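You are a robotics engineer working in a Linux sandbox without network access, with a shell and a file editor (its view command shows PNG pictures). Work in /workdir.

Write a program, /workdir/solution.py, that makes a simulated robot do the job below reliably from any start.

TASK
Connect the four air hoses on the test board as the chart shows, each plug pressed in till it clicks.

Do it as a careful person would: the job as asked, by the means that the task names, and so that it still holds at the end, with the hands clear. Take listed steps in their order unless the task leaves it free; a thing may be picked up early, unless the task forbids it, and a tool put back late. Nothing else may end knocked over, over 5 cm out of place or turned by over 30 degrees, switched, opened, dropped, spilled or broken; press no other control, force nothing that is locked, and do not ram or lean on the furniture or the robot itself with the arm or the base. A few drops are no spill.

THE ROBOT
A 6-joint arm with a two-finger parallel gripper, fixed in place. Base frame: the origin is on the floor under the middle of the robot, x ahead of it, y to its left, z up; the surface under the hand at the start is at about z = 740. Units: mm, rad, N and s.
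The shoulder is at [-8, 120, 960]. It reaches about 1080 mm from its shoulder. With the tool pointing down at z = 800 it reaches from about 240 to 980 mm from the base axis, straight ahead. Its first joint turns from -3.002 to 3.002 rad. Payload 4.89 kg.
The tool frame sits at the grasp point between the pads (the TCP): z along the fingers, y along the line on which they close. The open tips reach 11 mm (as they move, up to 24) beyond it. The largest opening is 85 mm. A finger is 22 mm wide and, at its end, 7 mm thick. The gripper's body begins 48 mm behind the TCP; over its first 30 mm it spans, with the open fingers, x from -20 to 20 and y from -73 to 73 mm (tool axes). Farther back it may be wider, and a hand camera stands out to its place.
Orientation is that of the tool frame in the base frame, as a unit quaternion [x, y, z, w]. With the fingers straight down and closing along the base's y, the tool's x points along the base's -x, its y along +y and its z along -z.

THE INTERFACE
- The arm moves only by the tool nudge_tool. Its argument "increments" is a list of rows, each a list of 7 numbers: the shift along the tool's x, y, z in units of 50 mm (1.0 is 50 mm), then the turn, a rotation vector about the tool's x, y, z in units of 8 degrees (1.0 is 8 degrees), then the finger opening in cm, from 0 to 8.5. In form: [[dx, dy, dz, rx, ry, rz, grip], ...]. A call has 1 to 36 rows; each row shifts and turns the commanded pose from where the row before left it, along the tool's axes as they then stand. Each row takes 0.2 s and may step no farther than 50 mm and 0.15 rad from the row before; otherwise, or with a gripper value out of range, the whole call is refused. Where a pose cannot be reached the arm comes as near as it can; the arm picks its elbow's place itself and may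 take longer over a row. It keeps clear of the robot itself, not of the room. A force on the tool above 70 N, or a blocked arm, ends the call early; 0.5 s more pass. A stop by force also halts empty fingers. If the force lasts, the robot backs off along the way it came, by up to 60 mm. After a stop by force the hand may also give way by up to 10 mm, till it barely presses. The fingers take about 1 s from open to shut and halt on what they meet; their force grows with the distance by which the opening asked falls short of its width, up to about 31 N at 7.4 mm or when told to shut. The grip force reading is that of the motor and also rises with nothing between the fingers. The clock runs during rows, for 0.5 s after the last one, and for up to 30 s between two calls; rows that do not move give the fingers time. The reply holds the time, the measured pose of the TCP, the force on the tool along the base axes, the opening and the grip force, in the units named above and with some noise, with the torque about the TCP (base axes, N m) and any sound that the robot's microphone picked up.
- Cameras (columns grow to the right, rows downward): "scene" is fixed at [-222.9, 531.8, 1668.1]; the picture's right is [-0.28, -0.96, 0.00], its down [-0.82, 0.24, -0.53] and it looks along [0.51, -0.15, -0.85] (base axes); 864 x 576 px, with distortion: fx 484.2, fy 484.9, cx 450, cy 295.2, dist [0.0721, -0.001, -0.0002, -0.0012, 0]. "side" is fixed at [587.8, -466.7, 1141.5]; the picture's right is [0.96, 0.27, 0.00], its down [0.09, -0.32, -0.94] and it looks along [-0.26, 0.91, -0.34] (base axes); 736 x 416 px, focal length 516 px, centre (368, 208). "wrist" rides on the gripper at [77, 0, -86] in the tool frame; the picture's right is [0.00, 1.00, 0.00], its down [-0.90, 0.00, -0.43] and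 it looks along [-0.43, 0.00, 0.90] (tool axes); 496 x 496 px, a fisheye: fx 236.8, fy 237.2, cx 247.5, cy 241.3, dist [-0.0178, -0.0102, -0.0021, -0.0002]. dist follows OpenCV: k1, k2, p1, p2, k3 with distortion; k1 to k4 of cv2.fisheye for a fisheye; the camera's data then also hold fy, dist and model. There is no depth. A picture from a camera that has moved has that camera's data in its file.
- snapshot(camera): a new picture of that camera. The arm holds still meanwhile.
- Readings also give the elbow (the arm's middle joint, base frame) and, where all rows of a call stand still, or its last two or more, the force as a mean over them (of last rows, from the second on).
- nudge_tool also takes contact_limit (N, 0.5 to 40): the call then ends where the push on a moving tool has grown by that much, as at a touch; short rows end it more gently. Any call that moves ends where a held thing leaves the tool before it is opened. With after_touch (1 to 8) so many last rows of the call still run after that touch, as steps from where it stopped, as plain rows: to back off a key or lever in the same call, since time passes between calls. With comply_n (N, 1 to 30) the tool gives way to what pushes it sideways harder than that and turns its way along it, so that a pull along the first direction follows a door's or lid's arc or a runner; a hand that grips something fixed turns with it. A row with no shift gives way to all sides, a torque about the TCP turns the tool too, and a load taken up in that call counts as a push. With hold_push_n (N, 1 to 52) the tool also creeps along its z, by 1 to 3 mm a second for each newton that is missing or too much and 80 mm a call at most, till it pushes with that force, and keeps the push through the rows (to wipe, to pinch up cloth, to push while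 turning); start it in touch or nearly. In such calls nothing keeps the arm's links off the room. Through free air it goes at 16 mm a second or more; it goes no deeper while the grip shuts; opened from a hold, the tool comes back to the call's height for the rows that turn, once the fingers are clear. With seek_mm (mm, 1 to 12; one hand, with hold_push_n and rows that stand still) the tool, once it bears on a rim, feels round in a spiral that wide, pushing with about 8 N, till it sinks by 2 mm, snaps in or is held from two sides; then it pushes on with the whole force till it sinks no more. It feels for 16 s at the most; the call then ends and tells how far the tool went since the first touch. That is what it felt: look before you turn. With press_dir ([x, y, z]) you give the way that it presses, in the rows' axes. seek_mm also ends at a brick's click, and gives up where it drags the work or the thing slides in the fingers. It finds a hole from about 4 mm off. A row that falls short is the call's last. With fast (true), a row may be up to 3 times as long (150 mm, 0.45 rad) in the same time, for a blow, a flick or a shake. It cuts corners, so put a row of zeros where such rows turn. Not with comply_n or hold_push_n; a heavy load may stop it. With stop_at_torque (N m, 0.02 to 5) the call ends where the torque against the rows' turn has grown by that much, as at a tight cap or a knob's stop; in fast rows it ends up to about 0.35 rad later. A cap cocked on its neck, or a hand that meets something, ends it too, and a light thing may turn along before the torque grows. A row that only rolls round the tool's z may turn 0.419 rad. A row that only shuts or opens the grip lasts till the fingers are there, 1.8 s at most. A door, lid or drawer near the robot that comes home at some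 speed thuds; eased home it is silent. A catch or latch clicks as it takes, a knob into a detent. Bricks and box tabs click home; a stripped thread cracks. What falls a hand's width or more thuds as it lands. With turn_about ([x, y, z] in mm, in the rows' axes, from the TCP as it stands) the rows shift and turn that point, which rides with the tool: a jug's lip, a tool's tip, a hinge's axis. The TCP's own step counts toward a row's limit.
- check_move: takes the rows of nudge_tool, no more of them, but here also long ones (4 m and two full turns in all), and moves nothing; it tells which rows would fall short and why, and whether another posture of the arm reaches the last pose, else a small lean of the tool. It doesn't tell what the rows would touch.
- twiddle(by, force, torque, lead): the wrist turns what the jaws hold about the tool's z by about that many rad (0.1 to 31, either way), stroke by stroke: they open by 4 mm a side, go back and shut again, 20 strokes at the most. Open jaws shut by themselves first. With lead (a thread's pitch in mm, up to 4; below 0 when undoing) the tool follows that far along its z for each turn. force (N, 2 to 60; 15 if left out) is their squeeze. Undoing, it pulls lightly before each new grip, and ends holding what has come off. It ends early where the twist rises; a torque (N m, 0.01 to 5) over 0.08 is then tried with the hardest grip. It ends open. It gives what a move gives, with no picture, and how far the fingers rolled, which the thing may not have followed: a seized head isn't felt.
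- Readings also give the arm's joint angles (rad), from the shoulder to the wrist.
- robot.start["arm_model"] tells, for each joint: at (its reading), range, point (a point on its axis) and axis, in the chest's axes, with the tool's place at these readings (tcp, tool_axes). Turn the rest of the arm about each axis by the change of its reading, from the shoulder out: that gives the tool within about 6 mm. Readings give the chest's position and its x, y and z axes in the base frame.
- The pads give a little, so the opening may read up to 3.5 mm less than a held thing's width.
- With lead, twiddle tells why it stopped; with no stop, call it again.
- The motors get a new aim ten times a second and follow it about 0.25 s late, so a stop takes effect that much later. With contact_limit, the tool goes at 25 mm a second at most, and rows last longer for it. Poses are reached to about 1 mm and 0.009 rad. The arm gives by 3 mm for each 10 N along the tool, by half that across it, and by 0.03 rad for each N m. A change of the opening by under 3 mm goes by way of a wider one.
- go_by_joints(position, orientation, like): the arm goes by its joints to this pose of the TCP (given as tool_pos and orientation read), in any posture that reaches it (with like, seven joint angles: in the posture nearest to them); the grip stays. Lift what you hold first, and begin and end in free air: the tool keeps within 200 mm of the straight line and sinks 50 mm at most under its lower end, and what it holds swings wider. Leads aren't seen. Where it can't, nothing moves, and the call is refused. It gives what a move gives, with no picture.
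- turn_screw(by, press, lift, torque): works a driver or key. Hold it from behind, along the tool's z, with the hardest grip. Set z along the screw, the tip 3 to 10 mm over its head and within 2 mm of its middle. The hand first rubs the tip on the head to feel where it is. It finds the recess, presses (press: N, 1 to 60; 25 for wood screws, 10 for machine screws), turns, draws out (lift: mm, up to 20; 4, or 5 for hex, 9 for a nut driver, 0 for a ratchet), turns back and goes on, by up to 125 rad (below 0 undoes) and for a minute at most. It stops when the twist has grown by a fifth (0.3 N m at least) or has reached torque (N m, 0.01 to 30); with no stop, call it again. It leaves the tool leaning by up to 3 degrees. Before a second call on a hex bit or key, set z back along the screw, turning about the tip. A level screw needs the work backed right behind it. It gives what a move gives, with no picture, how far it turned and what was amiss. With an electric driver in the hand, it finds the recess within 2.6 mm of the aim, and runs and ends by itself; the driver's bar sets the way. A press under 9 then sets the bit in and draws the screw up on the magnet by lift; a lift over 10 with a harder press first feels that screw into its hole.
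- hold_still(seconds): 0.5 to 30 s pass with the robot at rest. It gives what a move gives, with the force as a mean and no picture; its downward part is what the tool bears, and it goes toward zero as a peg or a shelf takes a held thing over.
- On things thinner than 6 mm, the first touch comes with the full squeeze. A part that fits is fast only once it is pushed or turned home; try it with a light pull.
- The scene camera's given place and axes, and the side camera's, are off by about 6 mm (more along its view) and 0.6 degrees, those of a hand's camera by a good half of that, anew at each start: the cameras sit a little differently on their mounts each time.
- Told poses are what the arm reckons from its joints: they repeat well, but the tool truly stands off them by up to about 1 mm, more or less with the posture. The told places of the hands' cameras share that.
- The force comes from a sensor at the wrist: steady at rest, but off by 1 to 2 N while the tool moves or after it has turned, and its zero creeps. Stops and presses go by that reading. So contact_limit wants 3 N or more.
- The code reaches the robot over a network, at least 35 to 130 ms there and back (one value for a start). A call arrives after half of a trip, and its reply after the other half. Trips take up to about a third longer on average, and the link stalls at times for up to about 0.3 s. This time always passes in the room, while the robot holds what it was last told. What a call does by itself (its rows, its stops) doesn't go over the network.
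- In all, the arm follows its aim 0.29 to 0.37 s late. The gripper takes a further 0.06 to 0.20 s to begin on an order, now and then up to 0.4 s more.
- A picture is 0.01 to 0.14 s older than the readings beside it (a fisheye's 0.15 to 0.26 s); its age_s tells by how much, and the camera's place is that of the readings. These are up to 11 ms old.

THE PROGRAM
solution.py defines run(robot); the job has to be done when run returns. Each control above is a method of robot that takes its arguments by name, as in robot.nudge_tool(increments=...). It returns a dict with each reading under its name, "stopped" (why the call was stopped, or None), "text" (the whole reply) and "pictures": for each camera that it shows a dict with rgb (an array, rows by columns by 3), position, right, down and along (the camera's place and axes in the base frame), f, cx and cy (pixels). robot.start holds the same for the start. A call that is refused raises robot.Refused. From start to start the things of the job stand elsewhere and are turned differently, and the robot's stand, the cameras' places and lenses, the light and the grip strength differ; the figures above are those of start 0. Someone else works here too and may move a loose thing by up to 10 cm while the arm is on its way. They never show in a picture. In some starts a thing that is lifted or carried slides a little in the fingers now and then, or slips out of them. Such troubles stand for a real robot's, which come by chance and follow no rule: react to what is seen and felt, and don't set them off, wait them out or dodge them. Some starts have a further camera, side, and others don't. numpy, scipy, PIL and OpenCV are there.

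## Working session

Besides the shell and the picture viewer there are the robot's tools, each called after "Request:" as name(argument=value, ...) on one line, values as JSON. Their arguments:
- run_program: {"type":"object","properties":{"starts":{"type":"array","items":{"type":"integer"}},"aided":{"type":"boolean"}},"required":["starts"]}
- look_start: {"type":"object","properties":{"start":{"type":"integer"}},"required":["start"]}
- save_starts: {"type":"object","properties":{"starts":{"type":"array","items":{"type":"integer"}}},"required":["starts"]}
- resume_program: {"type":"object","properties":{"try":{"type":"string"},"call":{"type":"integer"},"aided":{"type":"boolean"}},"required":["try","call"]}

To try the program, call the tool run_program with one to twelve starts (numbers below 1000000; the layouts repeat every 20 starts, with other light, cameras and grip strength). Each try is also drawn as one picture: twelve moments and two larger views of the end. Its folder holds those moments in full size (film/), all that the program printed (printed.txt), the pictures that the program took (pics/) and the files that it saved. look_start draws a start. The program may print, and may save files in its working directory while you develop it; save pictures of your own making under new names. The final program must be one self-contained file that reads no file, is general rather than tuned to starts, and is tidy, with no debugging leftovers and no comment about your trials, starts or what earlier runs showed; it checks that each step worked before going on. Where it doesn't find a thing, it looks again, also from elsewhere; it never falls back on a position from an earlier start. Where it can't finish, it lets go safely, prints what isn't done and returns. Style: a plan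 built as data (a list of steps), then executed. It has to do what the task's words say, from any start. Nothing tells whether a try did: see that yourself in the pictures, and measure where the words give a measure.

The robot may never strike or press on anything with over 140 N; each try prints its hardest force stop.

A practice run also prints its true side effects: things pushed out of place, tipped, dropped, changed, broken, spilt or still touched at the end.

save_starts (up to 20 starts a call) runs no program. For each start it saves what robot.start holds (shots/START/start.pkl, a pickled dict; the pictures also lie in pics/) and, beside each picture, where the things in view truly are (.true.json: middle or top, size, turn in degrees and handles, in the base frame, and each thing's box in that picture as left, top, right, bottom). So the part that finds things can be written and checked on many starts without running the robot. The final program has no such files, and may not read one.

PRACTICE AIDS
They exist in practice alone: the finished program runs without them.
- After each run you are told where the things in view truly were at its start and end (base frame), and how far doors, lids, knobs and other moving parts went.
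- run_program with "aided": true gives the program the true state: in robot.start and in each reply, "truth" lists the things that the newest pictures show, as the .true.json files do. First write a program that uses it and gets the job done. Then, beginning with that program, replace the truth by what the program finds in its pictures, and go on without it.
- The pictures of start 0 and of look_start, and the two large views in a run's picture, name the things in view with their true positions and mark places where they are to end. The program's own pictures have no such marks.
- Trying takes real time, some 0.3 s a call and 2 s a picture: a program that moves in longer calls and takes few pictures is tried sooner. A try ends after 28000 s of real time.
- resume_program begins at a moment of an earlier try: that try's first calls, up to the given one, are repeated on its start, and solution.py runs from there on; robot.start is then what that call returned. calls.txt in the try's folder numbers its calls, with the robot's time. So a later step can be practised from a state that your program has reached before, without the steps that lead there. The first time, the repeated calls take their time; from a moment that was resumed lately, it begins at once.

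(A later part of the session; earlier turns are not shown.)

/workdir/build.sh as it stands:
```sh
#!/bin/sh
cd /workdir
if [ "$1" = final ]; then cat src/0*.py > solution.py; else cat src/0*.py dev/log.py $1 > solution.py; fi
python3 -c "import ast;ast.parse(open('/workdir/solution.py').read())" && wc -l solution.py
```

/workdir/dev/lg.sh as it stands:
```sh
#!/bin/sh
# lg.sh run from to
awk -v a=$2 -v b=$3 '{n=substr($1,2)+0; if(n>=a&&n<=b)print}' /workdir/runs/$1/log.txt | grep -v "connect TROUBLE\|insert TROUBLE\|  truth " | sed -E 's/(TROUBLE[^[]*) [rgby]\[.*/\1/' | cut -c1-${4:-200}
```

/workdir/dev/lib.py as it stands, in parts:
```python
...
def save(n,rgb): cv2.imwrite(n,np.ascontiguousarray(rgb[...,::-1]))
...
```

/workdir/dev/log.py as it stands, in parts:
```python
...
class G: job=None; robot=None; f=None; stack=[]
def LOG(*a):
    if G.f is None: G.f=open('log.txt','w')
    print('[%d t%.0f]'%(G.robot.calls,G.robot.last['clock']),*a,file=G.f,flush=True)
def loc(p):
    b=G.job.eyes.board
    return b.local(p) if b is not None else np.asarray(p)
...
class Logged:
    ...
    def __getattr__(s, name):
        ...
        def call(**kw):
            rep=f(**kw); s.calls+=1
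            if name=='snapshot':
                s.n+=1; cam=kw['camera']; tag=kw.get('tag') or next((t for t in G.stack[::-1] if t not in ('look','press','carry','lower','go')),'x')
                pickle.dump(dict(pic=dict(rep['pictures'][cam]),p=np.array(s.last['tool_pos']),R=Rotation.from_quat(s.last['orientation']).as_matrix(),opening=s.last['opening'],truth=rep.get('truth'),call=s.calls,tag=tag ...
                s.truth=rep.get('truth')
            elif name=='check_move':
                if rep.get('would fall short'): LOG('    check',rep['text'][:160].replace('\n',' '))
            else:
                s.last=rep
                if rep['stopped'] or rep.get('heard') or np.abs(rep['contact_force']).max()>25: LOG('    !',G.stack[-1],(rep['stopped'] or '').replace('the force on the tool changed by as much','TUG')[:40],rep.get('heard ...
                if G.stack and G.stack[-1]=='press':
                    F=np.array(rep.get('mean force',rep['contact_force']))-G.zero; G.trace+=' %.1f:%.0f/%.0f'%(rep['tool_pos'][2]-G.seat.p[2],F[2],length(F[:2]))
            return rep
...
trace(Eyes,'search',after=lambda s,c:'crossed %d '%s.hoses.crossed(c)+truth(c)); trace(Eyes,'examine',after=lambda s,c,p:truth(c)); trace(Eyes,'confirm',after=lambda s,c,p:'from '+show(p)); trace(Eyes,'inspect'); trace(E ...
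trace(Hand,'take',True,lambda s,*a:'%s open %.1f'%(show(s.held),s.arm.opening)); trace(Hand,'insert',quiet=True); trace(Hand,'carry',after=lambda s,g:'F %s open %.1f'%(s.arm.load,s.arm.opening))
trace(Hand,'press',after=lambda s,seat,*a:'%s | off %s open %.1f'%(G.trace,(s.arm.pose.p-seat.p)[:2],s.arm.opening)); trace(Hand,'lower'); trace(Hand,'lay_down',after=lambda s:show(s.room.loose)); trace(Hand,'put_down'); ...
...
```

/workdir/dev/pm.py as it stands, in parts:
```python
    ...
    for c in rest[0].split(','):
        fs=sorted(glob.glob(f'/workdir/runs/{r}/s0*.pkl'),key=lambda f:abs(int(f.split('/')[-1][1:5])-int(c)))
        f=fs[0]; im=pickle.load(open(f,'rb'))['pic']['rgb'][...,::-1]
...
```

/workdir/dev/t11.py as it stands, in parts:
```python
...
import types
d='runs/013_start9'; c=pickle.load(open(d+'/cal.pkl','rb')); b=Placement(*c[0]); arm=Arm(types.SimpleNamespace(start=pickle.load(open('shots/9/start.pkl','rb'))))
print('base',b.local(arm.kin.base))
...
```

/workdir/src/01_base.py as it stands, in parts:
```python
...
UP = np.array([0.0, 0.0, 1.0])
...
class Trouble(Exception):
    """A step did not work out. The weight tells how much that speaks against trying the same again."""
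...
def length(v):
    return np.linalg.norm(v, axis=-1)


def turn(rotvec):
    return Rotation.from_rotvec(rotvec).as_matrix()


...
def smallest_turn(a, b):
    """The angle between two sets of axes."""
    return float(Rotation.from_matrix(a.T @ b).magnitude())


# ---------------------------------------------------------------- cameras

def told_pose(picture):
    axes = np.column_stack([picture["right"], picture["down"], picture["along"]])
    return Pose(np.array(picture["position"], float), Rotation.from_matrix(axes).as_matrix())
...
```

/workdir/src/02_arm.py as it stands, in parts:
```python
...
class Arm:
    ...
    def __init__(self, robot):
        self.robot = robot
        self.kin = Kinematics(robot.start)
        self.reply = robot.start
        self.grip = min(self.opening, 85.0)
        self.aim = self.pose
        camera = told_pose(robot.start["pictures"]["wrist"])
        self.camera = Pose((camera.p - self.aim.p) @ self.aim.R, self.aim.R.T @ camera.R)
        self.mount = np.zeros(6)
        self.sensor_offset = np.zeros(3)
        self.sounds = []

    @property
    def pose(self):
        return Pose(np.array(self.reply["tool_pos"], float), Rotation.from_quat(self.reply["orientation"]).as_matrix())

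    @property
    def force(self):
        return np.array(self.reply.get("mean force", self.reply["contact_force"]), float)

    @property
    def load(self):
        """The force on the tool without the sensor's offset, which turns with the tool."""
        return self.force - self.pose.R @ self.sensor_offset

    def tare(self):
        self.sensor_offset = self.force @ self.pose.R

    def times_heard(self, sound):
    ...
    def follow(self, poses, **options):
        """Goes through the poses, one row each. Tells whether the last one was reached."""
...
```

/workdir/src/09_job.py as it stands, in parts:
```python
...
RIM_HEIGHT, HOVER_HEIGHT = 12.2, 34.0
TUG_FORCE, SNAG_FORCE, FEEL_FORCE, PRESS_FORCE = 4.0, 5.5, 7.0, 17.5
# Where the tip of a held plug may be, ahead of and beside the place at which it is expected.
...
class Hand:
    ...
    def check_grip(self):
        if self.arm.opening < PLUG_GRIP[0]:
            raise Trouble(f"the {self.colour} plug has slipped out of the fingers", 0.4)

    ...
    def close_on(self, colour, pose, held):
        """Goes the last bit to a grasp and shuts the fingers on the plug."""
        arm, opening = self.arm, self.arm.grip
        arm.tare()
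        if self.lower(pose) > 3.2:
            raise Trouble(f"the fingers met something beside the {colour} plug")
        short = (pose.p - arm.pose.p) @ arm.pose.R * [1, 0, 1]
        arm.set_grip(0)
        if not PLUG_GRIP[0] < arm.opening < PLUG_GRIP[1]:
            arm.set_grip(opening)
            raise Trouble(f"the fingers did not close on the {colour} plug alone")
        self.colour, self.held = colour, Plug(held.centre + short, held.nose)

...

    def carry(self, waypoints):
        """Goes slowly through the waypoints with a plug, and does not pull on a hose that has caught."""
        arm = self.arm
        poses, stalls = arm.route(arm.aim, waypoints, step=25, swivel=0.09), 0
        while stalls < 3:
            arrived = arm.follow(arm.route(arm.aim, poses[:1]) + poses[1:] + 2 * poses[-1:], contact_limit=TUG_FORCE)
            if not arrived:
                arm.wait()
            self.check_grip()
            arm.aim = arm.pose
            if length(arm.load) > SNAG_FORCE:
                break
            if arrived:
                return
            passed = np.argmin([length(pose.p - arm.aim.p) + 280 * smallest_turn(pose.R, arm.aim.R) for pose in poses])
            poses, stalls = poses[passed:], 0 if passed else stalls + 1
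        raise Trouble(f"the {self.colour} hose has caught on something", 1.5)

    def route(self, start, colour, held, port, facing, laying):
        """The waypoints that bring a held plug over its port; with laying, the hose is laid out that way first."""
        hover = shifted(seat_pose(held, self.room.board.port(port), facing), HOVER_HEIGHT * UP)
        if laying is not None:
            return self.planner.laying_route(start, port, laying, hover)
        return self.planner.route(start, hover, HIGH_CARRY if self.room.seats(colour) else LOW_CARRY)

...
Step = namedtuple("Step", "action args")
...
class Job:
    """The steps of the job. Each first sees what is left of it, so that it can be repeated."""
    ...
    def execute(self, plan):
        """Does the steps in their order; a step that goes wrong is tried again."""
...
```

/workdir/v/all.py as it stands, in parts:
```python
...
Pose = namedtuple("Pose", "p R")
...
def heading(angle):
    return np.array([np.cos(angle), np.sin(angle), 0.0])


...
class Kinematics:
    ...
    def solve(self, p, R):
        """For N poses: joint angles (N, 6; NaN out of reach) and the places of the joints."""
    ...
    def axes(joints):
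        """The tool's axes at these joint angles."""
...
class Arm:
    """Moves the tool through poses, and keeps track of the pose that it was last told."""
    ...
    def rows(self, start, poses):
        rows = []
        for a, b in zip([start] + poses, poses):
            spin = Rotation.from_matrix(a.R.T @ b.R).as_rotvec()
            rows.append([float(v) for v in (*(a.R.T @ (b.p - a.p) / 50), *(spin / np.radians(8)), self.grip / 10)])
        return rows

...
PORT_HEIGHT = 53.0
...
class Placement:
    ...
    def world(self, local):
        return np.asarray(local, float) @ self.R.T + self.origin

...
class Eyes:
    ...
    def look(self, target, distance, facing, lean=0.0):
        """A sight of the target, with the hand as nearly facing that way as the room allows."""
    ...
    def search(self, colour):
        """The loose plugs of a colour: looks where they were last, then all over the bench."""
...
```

```bash
cd /workdir && dev/lg.sh 013_start9 0 520 190 | head -150
```

```text
[18 t31]  survey -> None [324.3 423.8 739.6  -0.8] chart [-12. 334.   0.] {red:[Plug([-275.8   17.3    7.7] -118° p0.8), Plug([-328.2   46.1    8.2] -118° p0.7)], green:[Plug([324.  -48.5   
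[18 t31]  connect yellow 1
[20 t44]    search -> [Plug([-171.9 -101.8   10.6] -77° p4.7), Plug([-113.4  -90.     9.2] -75° p-27.9)] crossed 1 y[-172 -103    7] y-78 t90 y[-113  -91    7] y-78 t90
[25 t62]    examine -> [Plug([-113.5  -88.9    7. ] -77° p0.0), Around(2 plugs, 0 strands)] y[-172 -103    7] y-78 t90 y[-113  -91    7] y-78 t90
[26 t62]    feasible -> True cost 13.9 PUSH OUT
[26 t62]    take yellow Plug([-113.5  -88.9    7. ] -77° p0.0) Grasp(lean 40 open 34 cost 9.4 head -93)
[31 t75]     confirm -> Plug([-113.6  -88.9    7.1] -78° p-0.3) from Plug([-113.5  -88.9    7. ] -77° p0.0)
[32 t78]     lower -> 0.4 
[34 t82]     carry -> None F [ 2.1 -2.1 -2.1] open 16.4
[34 t82]    take -> None Held([-3.1  0.  27.1] lean 40.0 skew 0.0) open 16.4
[34 t82]    plug_in yellow PUSH OUT -175° -145°
[35 t107]     ! carry stopped in row 31: TUG as was asked; the  [-204.7  -18.6  522.6] load [ 0.1 -0.6  0.3] 16.4
[37 t123]     ! carry stopped in row 28: TUG as was asked; the  [-377.1   -3.   388.7] load [-2.5  4.7  0. ] 16.4
[39 t143]     carry -> None F [-0.3  2.2  0.7] open 14.4
[40 t143]     held: axial 1.8 side -0.6 skew -4.2 expect [-171.4  144.5   96.2] y[-400  -40    8] y-150 t90 y[-173  146   96] y23 t5
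[51 t159]      press -> 12.3  16.6:0/0 14.6:0/0 12.8:0/0 12.5:3/0 12.3:6/1 12.3:9/1 | off [ 0.5 -0.2] open 14.4
[64 t177]      press -> 12.3  16.5:0/1 14.8:1/1 12.5:1/1 12.5:3/2 12.4:6/0 12.3:8/1 | off [ 0.3 -0.3] open 14.4
[81 t201]      press -> 6.1  16.9:0/0 14.7:0/0 12.8:1/0 11.7:1/0 10.8:2/2 9.5:4/1 8.8:5/1 6.6:4/1 6.4:6/0 6.1:8/2 | off [0.5 0.2] open 14.4
[87 t211]     ! press  snap [-147.3  143.1   85.7] load [ 0.2  2.2 11.6] 14.4
[87 t211]      press -> 0.8  5.6:9/1 4.9:11/2 4.6:12/0 4.0:14/0 1.9:13/3 0.8:12/0 | off [ 0.8 -0.7] open 14.4
[91 t216]  connect -> None y[-399  -42    7] y-150 t90 y[-170  143   63] y21 t2
[91 t216]  connect yellow 2
[93 t221]    search -> [Plug([-396.7  -42.7   12.6] -148° p4.9)] crossed 1 y[-399  -42    7] y-150 t90 y[-170  143   63] y21 t2
[97 t234]    examine -> [Plug([-396.7  -41.5    7. ] -148° p0.0), Around(2 plugs, 0 strands)] y[-399  -42    7] y-150 t90 y[-170  143   63] y21 t2
[98 t234]    feasible -> True cost 1.0 B
[98 t234]    take yellow Plug([-396.7  -41.5    7. ] -148° p0.0) Grasp(lean 55 open 34 cost 0.1 head -149)
[105 t252]     confirm -> Plug([-396.4  -41.3    7.1] -149° p-0.4) from Plug([-396.7  -41.5    7. ] -148° p0.0)
[106 t254]     lower -> 0.7 
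[108 t258]     carry TROUBLE the yellow hose has caught on something
[112 t272]    carry TROUBLE the yellow hose has caught on something
[117 t276]   put_down -> None 
[118 t278]  connect yellow 2
[120 t282]    search -> [Plug([-393.1  -18.3   10.1] -137° p8.5)] crossed 1 y[-396  -19    7] y-138 t90 y[-170  143   63] y21 t2
[124 t295]    examine -> [Plug([-393.4  -17.3    7. ] -138° p0.0), Around(2 plugs, 0 strands)] y[-396  -19    7] y-138 t90 y[-170  143   63] y21 t2
[125 t295]    feasible -> True cost 0.8 B
[125 t295]    take yellow Plug([-393.4  -17.3    7. ] -138° p0.0) Grasp(lean 55 open 34 cost 0.1 head -139)
[128 t306]     confirm -> Plug([-393.4  -17.4    7.1] -138° p-0.4) from Plug([-393.4  -17.3    7. ] -138° p0.0)
[129 t308]     lower -> 0.5 
[131 t312]     carry -> None F [ 0.3  0.1 -0.9] open 16.0
[131 t312]    take -> None Held([-4.3  0.  23.5] lean 55.0 skew 0.0) open 16.0
[131 t312]    plug_in yellow B 144° None
[132 t326]     ! carry stopped in row 19: TUG as was asked; the  [-259.5   -7.9  250.6] load [-2.4 -1.3  1.6] 16.0
[134 t335]     ! carry stopped in row 15: TUG as was asked; the  [-94.8  -9.3 249.9] load [-2.3 -0.9  0.9] 16.0
[136 t346]     carry -> None F [-0.6  0.4  0.8] open 16.0
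[137 t346]     held: axial -0.2 side 0.8 skew 0.2 expect [-30.2   0.8  97.1] y[-28   1  97] y-44 t1 y[-170  143   63] y21 t1
[152 t368]      press -> 5.7  16.6:0/1 14.4:1/0 13.4:0/0 12.2:1/1 10.8:3/3 10.0:4/2 9.0:5/1 7.7:4/1 6.3:5/1 5.7:8/1 | off [-0.6  0.4] open 16.0
[157 t376]     ! press  snap [-16.6  -9.2  83.4] load [-0.  -1.1 11.4] 16.0
[157 t376]      press -> 0.8  5.5:9/1 4.6:12/3 4.0:14/2 1.8:12/1 0.8:11/0 | off [-0.7  0.7] open 16.0
[161 t381]  connect -> None y[-29   1  63] y-45 t2 y[-170  143   63] y21 t1
[161 t381]  connect green 1
[163 t385]    search -> [Plug([324.  -48.7  10.4] -113° p-0.4), Plug([269.6 -23.7   8.5] -114° p-10.9)] crossed 1 g[269 -26   7] y-113 t90 g[323 -50   7] y-113 t90
[168 t402]    examine -> [Plug([268.7 -24.5   7. ] -113° p0.0), Around(3 plugs, 0 strands)] g[269 -26   7] y-113 t90 g[323 -50   7] y-113 t90
[169 t402]    feasible -> True cost 4.3 CLAMP OPEN
[169 t402]    take green Plug([268.7 -24.5   7. ] -113° p0.0) Grasp(lean 50 open 34 cost 0.0 head -113)
[175 t418]     confirm -> Plug([269.  -24.2   7. ] -113° p-1.0) from Plug([268.7 -24.5   7. ] -113° p0.0)
[176 t420]     lower -> 0.7 
[178 t425]     carry -> None F [-4.9 -1.7  0.1] open 16.0
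[178 t425]    take -> None Held([-3.6  0.  23.9] lean 50.0 skew 0.0) open 16.0
[178 t425]    plug_in green CLAMP OPEN -15° -35°
[179 t444]     ! carry stopped in row 30: TUG as was asked; the  [298.8 -20.1 449.6] load [-1.2 -1.  -4. ] 16.0
[181 t450]     ! carry stopped in row 17: TUG as was asked; the  [318.  -28.8 404.5] load [ 3.2  3.2 -5. ] 16.0
[182 t451]     carry TROUBLE the green hose has caught on something
[186 t471]    carry TROUBLE the green hose has caught on something
[191 t475]     ! put_down  thud, thud [152.9  67.2 121. ] load [-1.   4.9  1. ] 29.6
[191 t475]   put_down -> None 
[192 t476]  connect green 1
[214 t521]    search TROUBLE no loose green plug is to be seen
[217 t523]  connect green 1
[239 t568]    search TROUBLE no loose green plug is to be seen
[242 t570]  connect green 1
[264 t616]    search TROUBLE no loose green plug is to be seen
[267 t618]  connect green 1
[289 t663]    search TROUBLE no loose green plug is to be seen
[292 t665]  connect green 1
[314 t711]    search TROUBLE no loose green plug is to be seen
[317 t712]  connect green 1
[339 t759]    search TROUBLE no loose green plug is to be seen
[342 t761]  connect green 1
[364 t807]    search TROUBLE no loose green plug is to be seen
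[367 t809]  connect green 1
[389 t852]    search TROUBLE no loose green plug is to be seen
[392 t854]  connect green 1
[414 t899]    search TROUBLE no loose green plug is to be seen
[417 t901]  connect green 1
[439 t946]    search TROUBLE no loose green plug is to be seen
[442 t948]  connect green 1
[464 t993]    search TROUBLE no loose green plug is to be seen
[467 t995]  connect green 2
[489 t1041]    search TROUBLE no loose green plug is to be seen
[492 t1043]  connect green 2
[514 t1088]    search TROUBLE no loose green plug is to be seen
[517 t1090]  connect green 2
```

```bash
cd /workdir && cat runs/013_start5/printed.txt | head; cat runs/013_start6/printed.txt | head; cat runs/013_start7/printed.txt | head; dev/lg.sh 013_start5 0 130 230; tail -5 runs/013_start9/calls.txt; grep -n "go TROUBLE" runs/013_start9/log.txt | head -5
```

```text
connect['green', 2]: the green hose has caught on something
All four hoses are connected.
connect['yellow', 1]: the yellow hose has caught on something
connect['yellow', 2]: the yellow hose has caught on something
connect['green', 1]: the green hose has caught on something
connect['green', 1]: the green hose has caught on something
connect['green', 2]: the green hose has caught on something
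connect['red', 1]: the red hose has caught on something
connect['red', 1]: the red hose has caught on something
connect['red', 1]: the red hose has caught on something
connect['red', 1]: the red hose has caught on something
connect['red', 2]: the red hose has caught on something
connect['yellow', 1]: the yellow hose has caught on something
connect['yellow', 1]: the yellow hose has caught on something
connect['yellow', 1]: the yellow hose has caught on something
connect['yellow', 1]: the yellow hose has caught on something
connect['yellow', 1]: the yellow hose has caught on something
connect['yellow', 1]: the yellow hose has caught on something
connect['yellow', 1]: the yellow plug had to be laid down for a better grasp
connect['yellow', 2]: the yellow hose has caught on something
connect['yellow', 2]: the yellow hose has caught on something
connect['green', 1]: the green hose has caught on something
[18 t29]  survey -> None [395.8 282.5 739.2  -0.8] chart [-99. 376.   0.] {red:[Plug([-370.2  -15.3    6.9] -103° p0.5), Plug([-422.3    7.3    7.3] -109° p1.2)], green:[Plug([331.2  17.4   7.4] -114° p1.5), Plug([262.6  29.6   7.
[18 t29]  connect yellow 1
[20 t42]    search -> [Plug([-304.2   -1.3   10.9] -70° p-22.4), Plug([-245.6   16.4   11. ] -70° p-16.5)] crossed 1 y[-304   -3    8] y-69 t90 y[-245   14    8] y-73 t90
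[25 t58]    examine -> [Plug([-245.4   17.2    7. ] -72° p0.0), Around(3 plugs, 0 strands)] y[-304   -3    8] y-69 t90 y[-245   14    8] y-73 t90
[26 t58]    feasible -> True cost 5.2 B
[26 t58]    take yellow Plug([-245.4   17.2    7. ] -72° p0.0) Grasp(lean 50 open 34 cost 0.0 head -71)
[32 t73]     confirm -> Plug([-245.6   17.2    7.1] -72° p-0.3) from Plug([-245.4   17.2    7. ] -72° p0.0)
[33 t75]     lower -> 0.3 
[35 t79]     carry -> None F [ 0.1 -1.7 -3.2] open 16.0
[35 t79]    take -> None Held([-3.3  0.  24.1] lean 50.0 skew 0.0) open 16.0
[35 t79]    plug_in yellow B 175° -164°
[37 t125]     carry -> None F [-0.6  1.9 -3.3] open 16.0
[38 t125]     held: axial 0.1 side 0.5 skew -0.1 expect [-31.1   0.1  98.6] y[-308  -87    8] y-156 t90 y[-31   1  99] y-5 t1
[53 t145]      press -> 5.7  16.4:0/0 14.3:0/0 13.5:0/0 12.2:0/0 10.6:2/0 9.8:3/0 8.8:5/1 6.8:4/1 6.2:5/1 5.7:7/1 | off [-0.2  0. ] open 16.0
[58 t152]     ! press  snap [-12.1  -1.4  82.1] load [-0.6  3.2  7. ] 16.0
[58 t152]      press -> -0.3  4.6:10/2 4.1:13/3 3.9:13/1 1.7:10/1 -0.3:11/1 | off [-0.4 -0.2] open 16.0
[62 t157]  connect -> None y[-308  -87    8] y-156 t90 y[-30   0  64] y-6 t1
[62 t157]  connect yellow 2
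[64 t162]    search -> [Plug([-305.7  -86.9   10.4] -154° p11.6)] crossed 0 y[-308  -87    8] y-156 t90 y[-30   0  64] y-6 t1
[68 t173]    examine -> [Plug([-305.3  -85.9    7. ] -155° p0.0), Around(2 plugs, 0 strands)] y[-308  -87    8] y-156 t90 y[-30   0  64] y-6 t1
[69 t173]    feasible -> True cost 0.4 PUSH OUT
[69 t173]    take yellow Plug([-305.3  -85.9    7. ] -155° p0.0) Grasp(lean 50 open 34 cost 0.0 head -156)
[75 t186]     confirm -> Plug([-305.5  -85.7    7.2] -155° p-0.5) from Plug([-305.3  -85.9    7. ] -155° p0.0)
[76 t188]     lower -> 0.9 
[78 t192]     carry -> None F [1.  3.  3.1] open 16.3
[78 t192]    take -> None Held([-3.   0.  23.7] lean 50.0 skew 0.0) open 16.3
[78 t192]    plug_in yellow PUSH OUT -34° None
[80 t217]     carry -> None F [ 2.2  4.4 -0.3] open 16.3
[81 t217]     held: axial 0.8 side 0.4 skew -0.7 expect [-168.9  141.3   95.6] y[-169  141   96] y86 t1 y[-30   0  64] y-6 t0
[96 t237]      press -> 5.8  16.5:0/0 14.4:0/0 12.7:0/0 11.6:0/0 11.0:1/3 9.9:3/3 9.2:4/1 7.1:4/1 6.6:5/1 5.8:7/1 | off [ 1.1 -0.4] open 16.0
[101 t245]     ! press  snap [-183.8  152.5   83.5] load [2.3 5.2 9.5] 16.0
[101 t245]      press -> 0.5  5.1:10/2 4.9:11/1 4.0:13/1 1.8:10/2 0.5:10/1 | off [ 1.1 -0.1] open 16.0
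[105 t250]  connect -> None y[-170  142   64] y85 t0 y[-30   0  64] y-6 t0
[105 t250]  connect green 1
[107 t255]    search -> [Plug([263.4  29.8   9.8] -118° p-9.2), Plug([331.6  18.2  10.7] -113° p-12.9)] crossed 1 g[261  28   8] y-117 t90 g[330  16   8] y-114 t90
[112 t272]    examine -> [Plug([262.4  29.7   7. ] -117° p0.0), Around(3 plugs, 0 strands)] g[261  28   8] y-117 t90 g[330  16   8] y-114 t90
[113 t272]    feasible -> True cost 6.8 CLAMP OPEN
[113 t272]    take green Plug([262.4  29.7   7. ] -117° p0.0) Grasp(lean 50 open 34 cost 0.0 head -117)
[119 t286]     confirm -> Plug([262.4  30.1   7.1] -117° p-1.2) from Plug([262.4  29.7   7. ] -117° p0.0)
[120 t288]     lower -> 0.8 
[122 t292]     carry -> None F [ 1.4 -1.7 -0.9] open 16.0
[122 t292]    take -> None Held([-2.9  0.  24.6] lean 50.0 skew 0.0) open 16.0
[122 t292]    plug_in green CLAMP OPEN -14° -39°
[124 t335]     carry -> None F [-1.3 -1.2  2.3] open 16.0
[125 t335]     held: axial -0.5 side 0.5 skew -1.0 expect [ 75.4 141.3  97.6] g[ 74 141  98] y166 t0 g[283 -57   8] y-53 t90
3670 6529.0 s snapshot
3671 6529.1 s snapshot
3672 6530.3 s nudge_tool
3673 6533.1 s nudge_tool
3674 6533.2 s snapshot
267:[1109 t2380]     go TROUBLE the hand was stopped on its way
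269:[1112 t2382]     go TROUBLE the hand was stopped on its way
271:[1115 t2383]     go TROUBLE the hand was stopped on its way
275:[1125 t2395]     go TROUBLE the hand was stopped on its way
277:[1128 t2396]     go TROUBLE the hand was stopped on its way
```

```bash
cd /workdir && python3 - <<'EOF'
import re
def sub(f,a,b,n=1):
    s=open(f).read(); assert s.count(a)>=1,(f,a); 
    if n==1: assert s.count(a)==1,(f,a,s.count(a))
    open(f,'w').write(s.replace(a,b))
f='src/02_arm.py'
sub(f,"        self.sensor_offset = np.zeros(3)\n","")
sub(f,'''    @property
    def load(self):
        """The force on the tool without the sensor's offset, which turns with the tool."""
        return self.force - self.pose.R @ self.sensor_offset

    def tare(self):
        self.sensor_offset = self.force @ self.pose.R

''','')
f='src/09_job.py'
sub(f,"        arm.tare()\n","")
sub(f,"TUG_FORCE, SNAG_FORCE, FEEL_FORCE, PRESS_FORCE = 4.0, 5.5, 7.0, 17.5","TUG_FORCE, SNAG_FORCE, FEEL_FORCE, PRESS_FORCE = 7.0, 9.0, 7.0, 17.5")
s=open(f).read()
a=s.index("    def carry(self, waypoints):"); b=s.index("    def route(self, start, colour")
s=s[:a]+'''    def carry(self, waypoints):
        """Goes slowly through the waypoints with a plug, and does not pull on a hose that has caught.

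        The force reading drifts as the tool turns, so each call turns it only a little.
        """
        arm, stops = self.arm, []
        poses = arm.route(arm.aim, waypoints, step=25, swivel=0.09)
        while poses:
            count = 1 + len(list(itertools.takewhile(lambda pose: smallest_turn(arm.aim.R, pose.R) < 0.35, poses[1:12])))
            rest = [] if poses[count:] else 2 * poses[-1:]
            if not arm.follow(arm.route(arm.aim, poses[:1], 25, 0.09) + poses[1:count] + rest, contact_limit=TUG_FORCE):
                stops.append(arm.aim)
                count = int(np.argmin([apart(pose, arm.aim) for pose in poses[:count]]))
            self.check_grip()
            if length(arm.force) > SNAG_FORCE or (len(stops) > 2 and apart(stops[-1], stops[-3]) < 30):
                raise Trouble(f"the {self.colour} hose has caught on something", 1.5)
            poses = poses[count:]
        arm.aim = arm.pose

'''+s[b:]
open(f,'w').write(s)
sub('src/01_base.py','''    return float(Rotation.from_matrix(a.T @ b).magnitude())
''','''    return float(Rotation.from_matrix(a.T @ b).magnitude())


def apart(a, b):
    """How far two poses are from each other; a turn counts as the way that a point of the wrist goes."""
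    return length(a.p - b.p) + 280 * smallest_turn(a.R, b.R)
''')
f='dev/log.py'
sub(f,"'load',np.array(rep['contact_force'])-Rotation.from_quat(rep['orientation']).as_matrix()@G.job.arm.sensor_offset,rep['opening'])","'F',np.array(rep['contact_force']),rep['opening'])\n                if name=='nudge_tool' and not rep['stopped'] and ('short' in rep['text'] or 'reach' in rep['text']): LOG('    TEXT',rep['text'][:300].replace('\\n',' '))")
sub(f,"s.arm.load","s.arm.force")
sub(f,"rep['text'][:160]","rep['text'][:300]")
sub('dev/pm.py',"/s0*.pkl","/s[0-9]*.pkl")
EOF
cat > dev/e9.py <<'EOF'

def run(robot):
    job=Job(robot); job.execute([Step(job.survey,())])
    arm=job.arm; t=arm.take
    def take(rep):
        t(rep); LOG('reply',rep['text'][:500].replace('\n',' | '))
    arm.take=take
    for i in range(2):
        for u,yaw in ((-110, -1.2), (-60, 0), (60, 0), (110, 1.2)):
            try: job.eyes.look(job.eyes.board.world([u, 70, PORT_HEIGHT]), 370, turn(yaw * UP) @ job.eyes.board.v, 0.6); LOG('ok',u,loc(arm.pose.p))
            except Trouble as e: LOG('bad',u)
EOF
./build.sh dev/e9.py
```

```text
1738 solution.py
```

Request:
run_program(starts=[9], aided=true)

```text
start 9: the program ran to its end; ended at 82 s after 58 calls; force stops 0; side effects: none; picture: runs/016_start9/film.png
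truly, at the start (base frame, mm): blue air hose middle [719.0, 198.0, 743.0]; blue plug middle [596.0, 196.0, 747.0], turned -75.0 degrees; blue plug middle [612.0, 138.0, 747.0], turned -75.0 degrees; yellow air hose middle [195.0, 566.0, 748.0]; yellow plug middle [130.0, 472.0, 747.0], turned -33.0 degrees; yellow plug middle [180.0, 439.0, 747.0], turned -33.0 degrees; red air hose middle [243.0, 702.0, 743.0]; red plug middle [123.0, 689.0, 747.0], turned -74.0 degrees; red plug middle [140.0, 631.0, 747.0], turned -74.0 degrees; green air hose middle [610.0, 246.0, 743.0]; green plug middle [496.0, 215.0, 747.0], turned -68.0 degrees; green plug middle [518.0, 160.0, 747.0], turned -68.0 degrees
truly, at the end (base frame, mm): blue air hose middle [719.0, 198.0, 743.0]; blue plug middle [596.0, 196.0, 747.0], turned -75.0 degrees; blue plug middle [612.0, 138.0, 747.0], turned -75.0 degrees; yellow air hose middle [195.0, 566.0, 748.0]; yellow plug middle [130.0, 472.0, 747.0], turned -33.0 degrees; yellow plug middle [180.0, 439.0, 747.0], turned -33.0 degrees; red air hose middle [243.0, 702.0, 743.0]; red plug middle [123.0, 689.0, 747.0], turned -74.0 degrees; red plug middle [140.0, 631.0, 747.0], turned -74.0 degrees; green air hose middle [610.0, 246.0, 743.0]; green plug middle [496.0, 215.0, 747.0], turned -68.0 degrees; green plug middle [518.0, 160.0, 747.0], turned -68.0 degrees; hose chart middle [554.0, 669.0, 873.0], turned -50.0 degrees
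```

```bash
cd /workdir && cut -c1-700 runs/016_start9/log.txt | head -24
```

```text
[18 t31]  survey -> None [324.3 423.7 739.5  -0.8] chart [-12. 334.   0.] {red:[Plug([-275.9   17.4    7.4] -118° p0.8), Plug([-328.4   46.1    7.8] -118° p1.1)], green:[Plug([324.  -48.4   7.8] -113° p0.5), Plug([269.1 -24.7   7.4] -113° p-0.3)], blue:[Plug([353.8  31.8   8.1] -120° p-0.2), Plug([406.    2.3   8.5] -119° p-1.6)], yellow:[Plug([-113.5  -89.2    6.7] -77° p0.7), Plug([-172.1 -101.8    6.5] -78° p0.2)]}
[19 t44] reply clock: 44.2 | tool_pos: [181.1, 601.3, 1045.5] | orientation: [0.197, 0.935, -0.063, 0.289] | contact_force: [2.4, -2.0, -0.4] | mean force: [2.21, -1.63, -0.19] | wrist_torque: [0.2, 0.23, 0.08] | opening: 85.0 | gripper_force: 0.0 | joint angles: [1.37, 0.394, 0.0, 1.415, 1.662, 2.154, 1.831] | elbow: [86.0, 160.9, 1351.9] | joints allow a turn about the tool's z of: [1.222, -4.887] | chest position: [-0.1, 0.1, 960.0] | chest axes: [[1.0, 0.0, 0.0], [0.0, 1.0, 0.0], [0.0, 0.0, 1.0]]
[20 t44] ok -110 [-226.8   24.4  306. ]
[21 t49] reply clock: 48.7 | tool_pos: [242.6, 427.4, 1047.7] | orientation: [-0.368, 0.881, 0.113, 0.276] | contact_force: [-3.5, 0.5, 1.4] | mean force: [-3.46, -0.03, 1.26] | wrist_torque: [-0.18, -0.37, -0.15] | opening: 85.0 | gripper_force: 0.0 | joint angles: [0.916, -0.281, 0.0, 2.325, 2.644, 1.648, 0.103] | elbow: [-16.9, -89.2, 1368.0] | joints allow a turn about the tool's z of: [2.967, -3.142] | chest position: [-0.1, 0.1, 960.0] | chest axes: [[1.0, 0.0, 0.0], [0.0, 1.0, 0.0], [0.0, 0.0, 1.0]]
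[22 t49] ok -60 [-60.4 -55.1 308.2]
[23 t50]     TEXT clock: 50.5 tool_pos: [245.8, 424.9, 1047.7] orientation: [-0.367, 0.881, 0.113, 0.276] contact_force: [-3.9, 0.4, 0.9] wrist_torque: [-0.16, -0.44, -0.16] opening: 85.0 gripper_force: 0.1 joint angles: [0.902, -0.286, 0.0, 2.328, 2.642, 1.639, 0.091] elbow: [-20.0, -90.0, 1367.9] out of reach, appr
[23 t50] reply clock: 50.5 | tool_pos: [245.8, 424.9, 1047.7] | orientation: [-0.367, 0.881, 0.113, 0.276] | contact_force: [-3.9, 0.4, 0.9] | wrist_torque: [-0.16, -0.44, -0.16] | opening: 85.0 | gripper_force: 0.1 | joint angles: [0.902, -0.286, 0.0, 2.328, 2.642, 1.639, 0.091] | elbow: [-20.0, -90.0, 1367.9] | out of reach, approached as far as the arm can: row 2 (row 2: the arm would meet the robot's body; short by 26.0 mm and 0.0 rad) | joints allow a turn about the tool's z of: [2.967, -3.142] | chest position: [-0.1, 0.1, 96
[23 t50]   go TROUBLE the hand was stopped on its way
[25 t50]    truth b[353  31   7] y-120 t90 b[405   1   7] y-120 t90 y[-172 -103    7] y-78 t90 y[-113  -91    7] y-78 t90 r[-330   45    7] y-119 t90 r[-277   16    7] y-119 t90 g[269 -26   7] y-113 t90 g[323 -50   7] y-113 t90
[26 t52]     TEXT clock: 51.9 tool_pos: [245.7, 424.9, 1047.7] orientation: [-0.367, 0.881, 0.113, 0.276] contact_force: [-3.9, 0.1, 0.9] wrist_torque: [-0.12, -0.43, -0.14] opening: 85.0 gripper_force: 0.1 joint angles: [0.902, -0.286, 0.0, 2.328, 2.642, 1.639, 0.093] elbow: [-20.0, -90.0, 1367.9] out of reach, appr
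[26 t52] reply clock: 51.9 | tool_pos: [245.7, 424.9, 1047.7] | orientation: [-0.367, 0.881, 0.113, 0.276] | contact_force: [-3.9, 0.1, 0.9] | wrist_torque: [-0.12, -0.43, -0.14] | opening: 85.0 | gripper_force: 0.1 | joint angles: [0.902, -0.286, 0.0, 2.328, 2.642, 1.639, 0.093] | elbow: [-20.0, -90.0, 1367.9] | out of reach, approached as far as the arm can: row 2 (row 2: the arm would meet the robot's body; short by 32.0 mm and 0.087 rad) | joints allow a turn about the tool's z of: [2.967, -3.142] | chest position: [-0.1, 0.1, 
[26 t52]   go TROUBLE the hand was stopped on its way
[28 t52]    truth b[353  31   7] y-120 t90 b[405   1   7] y-120 t90 y[-172 -103    7] y-78 t90 y[-113  -91    7] y-78 t90 r[-330   45    7] y-119 t90 r[-277   16    7] y-119 t90 g[269 -26   7] y-113 t90 g[323 -50   7] y-113 t90
[29 t53]     TEXT clock: 53.2 tool_pos: [246.7, 423.5, 1047.6] orientation: [-0.362, 0.884, 0.115, 0.274] contact_force: [-3.4, 0.3, 1.1] wrist_torque: [-0.15, -0.38, -0.13] opening: 85.0 gripper_force: 0.1 joint angles: [0.895, -0.29, 0.0, 2.328, 2.637, 1.634, 0.098] elbow: [-21.1, -90.0, 1366.9] out of reach, appro
[29 t53] reply clock: 53.2 | tool_pos: [246.7, 423.5, 1047.6] | orientation: [-0.362, 0.884, 0.115, 0.274] | contact_force: [-3.4, 0.3, 1.1] | wrist_torque: [-0.15, -0.38, -0.13] | opening: 85.0 | gripper_force: 0.1 | joint angles: [0.895, -0.29, 0.0, 2.328, 2.637, 1.634, 0.098] | elbow: [-21.1, -90.0, 1366.9] | out of reach, approached as far as the arm can: row 2 (row 2: the arm would meet the robot's body; short by 23.0 mm and 0.105 rad) | joints allow a turn about the tool's z of: [2.793, -3.142] | chest position: [-0.1, 0.1, 9
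[29 t53]   go TROUBLE the hand was stopped on its way
[31 t53]    truth b[353  31   7] y-120 t90 b[405   1   7] y-120 t90 y[-172 -103    7] y-78 t90 y[-113  -91    7] y-78 t90 r[-330   45    7] y-119 t90 r[-277   16    7] y-119 t90 g[269 -26   7] y-113 t90 g[323 -50   7] y-113 t90
[31 t53]  look TROUBLE the camera cannot get there
[33 t53]    truth b[353  31   7] y-120 t90 b[405   1   7] y-120 t90 y[-172 -103    7] y-78 t90 y[-113  -91    7] y-78 t90 r[-330   45    7] y-119 t90 r[-277   16    7] y-119 t90 g[269 -26   7] y-113 t90 g[323 -50   7] y-113 t90
[33 t53] bad 60
[34 t55]     TEXT clock: 54.8 tool_pos: [246.9, 423.5, 1047.6] orientation: [-0.362, 0.884, 0.115, 0.274] contact_force: [-3.7, 0.3, 1.3] wrist_torque: [-0.15, -0.41, -0.14] opening: 85.0 gripper_force: 0.0 joint angles: [0.895, -0.29, 0.0, 2.328, 2.637, 1.634, 0.098] elbow: [-21.1, -90.0, 1366.9] out of reach, appro
[34 t55] reply clock: 54.8 | tool_pos: [246.9, 423.5, 1047.6] | orientation: [-0.362, 0.884, 0.115, 0.274] | contact_force: [-3.7, 0.3, 1.3] | wrist_torque: [-0.15, -0.41, -0.14] | opening: 85.0 | gripper_force: 0.0 | joint angles: [0.895, -0.29, 0.0, 2.328, 2.637, 1.634, 0.098] | elbow: [-21.1, -90.0, 1366.9] | out of reach, approached as far as the arm can: row 2 (row 2: the arm would meet the robot's body; short by 24.0 mm and 0.14 rad) | joints allow a turn about the tool's z of: [2.793, -3.142] | chest position: [-0.1, 0.1, 96
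[34 t55]   go TROUBLE the hand was stopped on its way
[36 t55]    truth b[353  31   7] y-120 t90 b[405   1   7] y-120 t90 y[-172 -103    7] y-78 t90 y[-113  -91    7] y-78 t90 r[-330   45    7] y-119 t90 r[-277   16    7] y-119 t90 g[269 -26   7] y-113 t90 g[323 -50   7] y-113 t90
```

View /workdir/runs/016_start9/film.png

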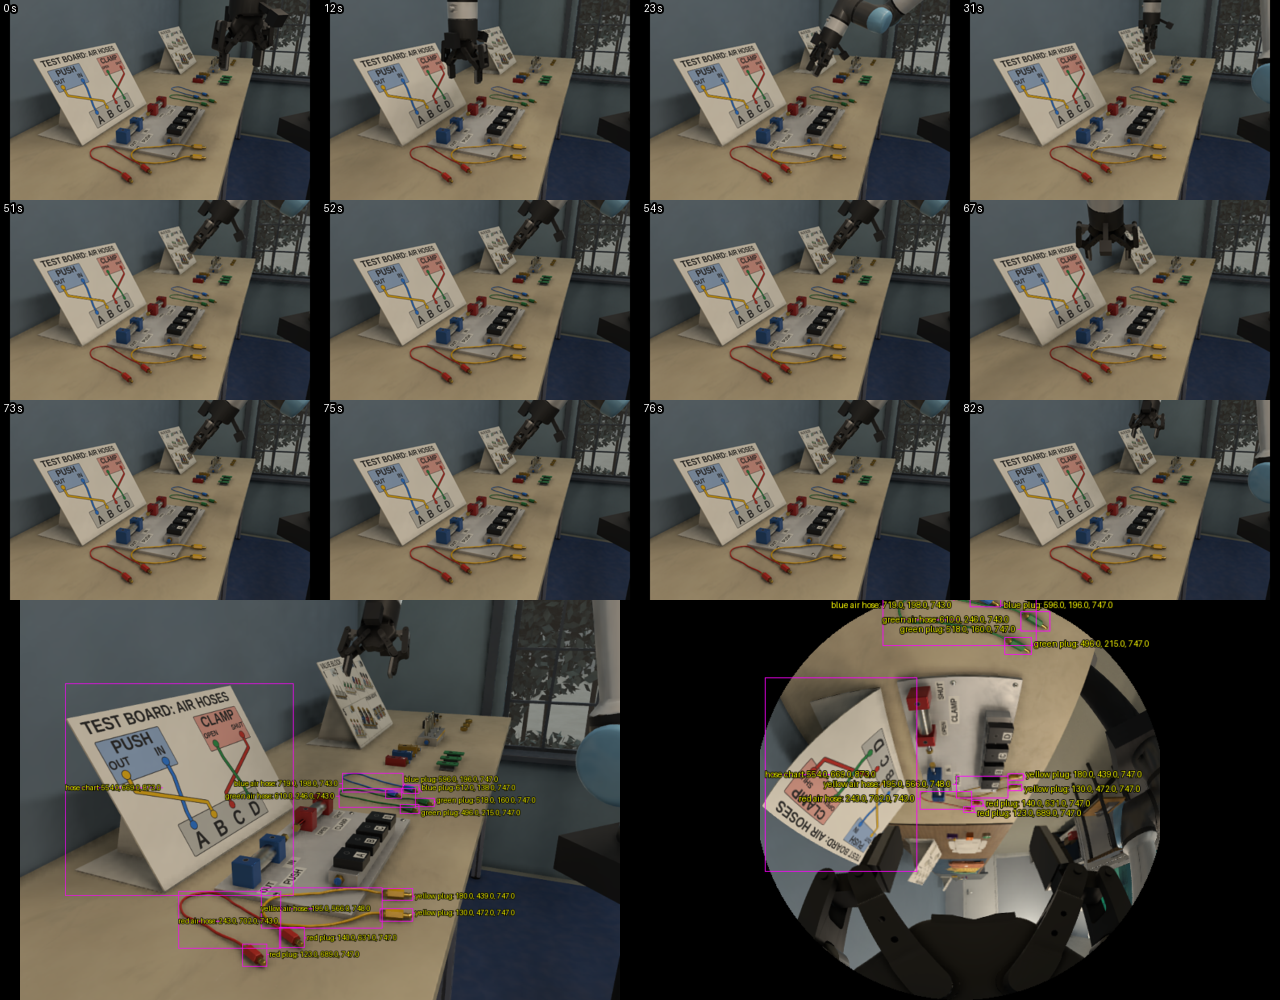

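```bash
cd /workdir && cat > dev/e10.py <<'EOF'

def run(robot):
    arm=Arm(robot); kin=arm.kin; rng=np.random.default_rng(1); out=[]
    def fk(q):
        R=kin.axes(q); swing,lean,bend,nod,tip,roll=q; ahead=heading(swing); side=np.cross(UP,ahead); pitch=lean+bend-nod
        k=kin.base+kin.upper_arm*(np.sin(lean)*ahead+np.cos(lean)*UP)+kin.forearm*(np.sin(lean+bend)*ahead+np.cos(lean+bend)*UP)
        w=k+kin.wrist_link*(np.cos(pitch)*ahead-np.sin(pitch)*UP)+kin.wrist_side*side
        return Pose(w+kin.tool_length*R[:,2],R)
    while len(out)<700:
        lean,bend,pitch=rng.uniform(-0.7,0.5),rng.uniform(1.8,2.75),rng.uniform(-1.1,1.1)
        q=np.array([rng.uniform(-0.6,1.8),lean,bend,lean+bend-pitch,rng.uniform(0.7,2.4),rng.uniform(-2.6,2.6)])
        pose=fk(q)
        if not 745<pose.p[2]<1300: continue
        try:
            poses=arm.route(arm.aim,[pose],step=400,swivel=0.7)
            rep=robot.check_move(increments=arm.rows(arm.aim,poses))
        except Exception as e: continue
        out.append((q,pose.p,pose.R,len(poses),rep.get('would fall short'),rep['text']))
    pickle.dump(out,open('probe.pkl','wb'))
EOF
./build.sh dev/e10.py
```

```text
1746 solution.py
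```

Request:
run_program(starts=[9], aided=true)

```text
start 9: the program ran to its end; ended at 54 s after 700 calls; force stops 0; side effects: none; picture: runs/017_start9/film.png
truly, at the start (base frame, mm): blue air hose middle [719.0, 198.0, 743.0]; blue plug middle [596.0, 196.0, 747.0], turned -75.0 degrees; blue plug middle [612.0, 138.0, 747.0], turned -75.0 degrees; yellow air hose middle [195.0, 566.0, 748.0]; yellow plug middle [130.0, 472.0, 747.0], turned -33.0 degrees; yellow plug middle [180.0, 439.0, 747.0], turned -33.0 degrees; red air hose middle [243.0, 702.0, 743.0]; red plug middle [123.0, 689.0, 747.0], turned -74.0 degrees; red plug middle [140.0, 631.0, 747.0], turned -74.0 degrees; green air hose middle [610.0, 246.0, 743.0]; green plug middle [496.0, 215.0, 747.0], turned -68.0 degrees; green plug middle [518.0, 160.0, 747.0], turned -68.0 degrees
truly, at the end (base frame, mm): blue air hose middle [719.0, 198.0, 743.0]; blue plug middle [596.0, 196.0, 747.0], turned -75.0 degrees; blue plug middle [612.0, 138.0, 747.0], turned -75.0 degrees; yellow air hose middle [195.0, 566.0, 748.0]; yellow plug middle [130.0, 472.0, 747.0], turned -33.0 degrees; yellow plug middle [180.0, 439.0, 747.0], turned -33.0 degrees; red air hose middle [243.0, 702.0, 743.0]; red plug middle [123.0, 689.0, 747.0], turned -74.0 degrees; red plug middle [140.0, 631.0, 747.0], turned -74.0 degrees; green air hose middle [610.0, 246.0, 743.0]; green plug middle [496.0, 215.0, 747.0], turned -68.0 degrees; green plug middle [518.0, 160.0, 747.0], turned -68.0 degrees
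```

```bash
cd /workdir && cat > dev/t12.py <<'EOF'
exec(open('/workdir/dev/lib.py').read())
import collections,re
D=pickle.load(open('runs/017_start9/probe.pkl','rb'))
print(collections.Counter(re.sub(r'[\d.\-]+','#',str(d[4]))[:150] for d in D).most_common(12))
print([d[5] for d in D if d[4]][:2])
EOF
python3 dev/t12.py
```

```text
[('None', 251), ("row #, #, # (row #: the arm would meet the robot's body; short by # mm and # rad; another posture of the arm reaches the last pose)", 110), ("row #, # (row #: the arm would meet the robot's body; short by # mm and # rad; another posture of the arm reaches the last pose)", 98), ("row #, #, #, # (row #: the arm would meet the robot's body; short by # mm and # rad; another posture of the arm reaches the last pose)", 81), ("row #, # (row #: the arm would meet the robot's body; short by # mm and # rad; no clear posture reaches the last pose from here; it does with the tool", 38), ("row # (row #: the arm would meet the robot's body; short by # mm and # rad; no clear posture reaches the last pose from here; it does with the tool tu", 26), ("row #, #, #, #, # (row #: the arm would meet the robot's body; short by # mm and # rad; another posture of the arm reaches the last pose)", 25), ("row #, #, # (row #: the arm would meet the robot's body; short by # mm and # rad; no clear posture reaches the last pose from here; it does with the t", 23), ("row #, #, #, # (row #: the arm would meet the robot's body; short by # mm and # rad; no clear posture reaches the last pose from here; it does with th", 9), ("row #, # (row #: the arm would meet the robot's body; short by # mm and # rad; no clear posture reaches the last pose from here)", 8), ("row #, #, # (row #: the arm would meet the robot's body; short by # mm and # rad; no clear posture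 reaches the last pose from here)", 8), ("row # (row #: the arm would meet the robot's body; short by # mm and # rad; no clear posture reaches the last pose from here)", 7)]
["would fall short: row 1, 2, 3, 4 (row 1: the arm would meet the robot's body; short by 18.0 mm and 0.157 rad; another posture of the arm reaches the last pose)", "would fall short: row 1, 2 (row 1: the arm would meet the robot's body; short by 311.0 mm and 0.332 rad; another posture of the arm reaches the last pose)"]
```

```bash
cd /workdir && cat > dev/t12.py <<'EOF'
exec(open('/workdir/dev/lib.py').read())
import collections,re,types
D=pickle.load(open('runs/017_start9/probe.pkl','rb'))
st=pickle.load(open('shots/9/start.pkl','rb')); arm=Arm(types.SimpleNamespace(start=st)); kin=arm.kin
print(kin.base,kin.upper_arm,kin.forearm,kin.wrist_link,kin.tool_length,kin.shoulder_side,kin.elbow_side,kin.wrist_side, arm.aim.p)
S=[]
for q,p,R,n,short,text in D:
    poses=arm.route(arm.aim,[Pose(p,R)],step=400,swivel=0.7)
    first=int(re.search(r'row (\d+)',short).group(1)) if short else n+1
    for i,ps in enumerate(poses[:first]):
        j,at=kin.solve(ps.p[None],ps.R[None])
        if np.isnan(j).any(): continue
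        S.append((*j[0],i+1==first,*at['knuckle'][0],*at['wrist'][0],*at['elbow'][0],*ps.p))
S=np.array(S); np.save('v/probe.npy',S); bad=S[:,6]>0
print(len(S),bad.sum())
im=np.full((900,1500,3),255,np.uint8)
def plot(k,x,y,xr,yr,name):
    ox,oy=(k%3)*500,(k//3)*450
    for a,b,c in zip(x,y,bad): cv2.circle(im,(int(ox+20+460*(a-xr[0])/(xr[1]-xr[0])),int(oy+430-410*(b-yr[0])/(yr[1]-yr[0]))),2,(0,0,255) if c else (0,160,0),-1)
    cv2.rectangle(im,(ox+20,oy+20),(ox+480,oy+430),(0,0,0)); cv2.putText(im,f'{name} x{xr} y{yr}',(ox+22,oy+14),0,0.45,(0,0,0))
plot(0,S[:,1],S[:,2],(-0.8,0.6),(1.4,2.9),'lean,bend')
plot(1,S[:,0],S[:,1],(-0.8,2.0),(-0.8,0.6),'swing,lean')
plot(2,S[:,3],S[:,2],(0,4),(1.4,2.9),'nod,bend')
plot(3,S[:,13],S[:,14],(-300,300),(-300,300),'elbow xy')
plot(4,S[:,3],S[:,4],(0,4),(0.5,2.6),'nod,tip')
plot(5,np.hypot(S[:,7],S[:,8]),S[:,9],(0,700),(800,1500),'knuckle r z')
cv2.imwrite('v/m.png',im)
EOF
python3 dev/t12.py
```

```text
[ 59.9   0.1 960. ] 424.99976858212267 391.98257090195915 100.01298286067167 242.12203000000005 137.96829031769997 6.955097451073386 134.03995631889978 [  21.2  440.2 1042.1]
1471 449
```

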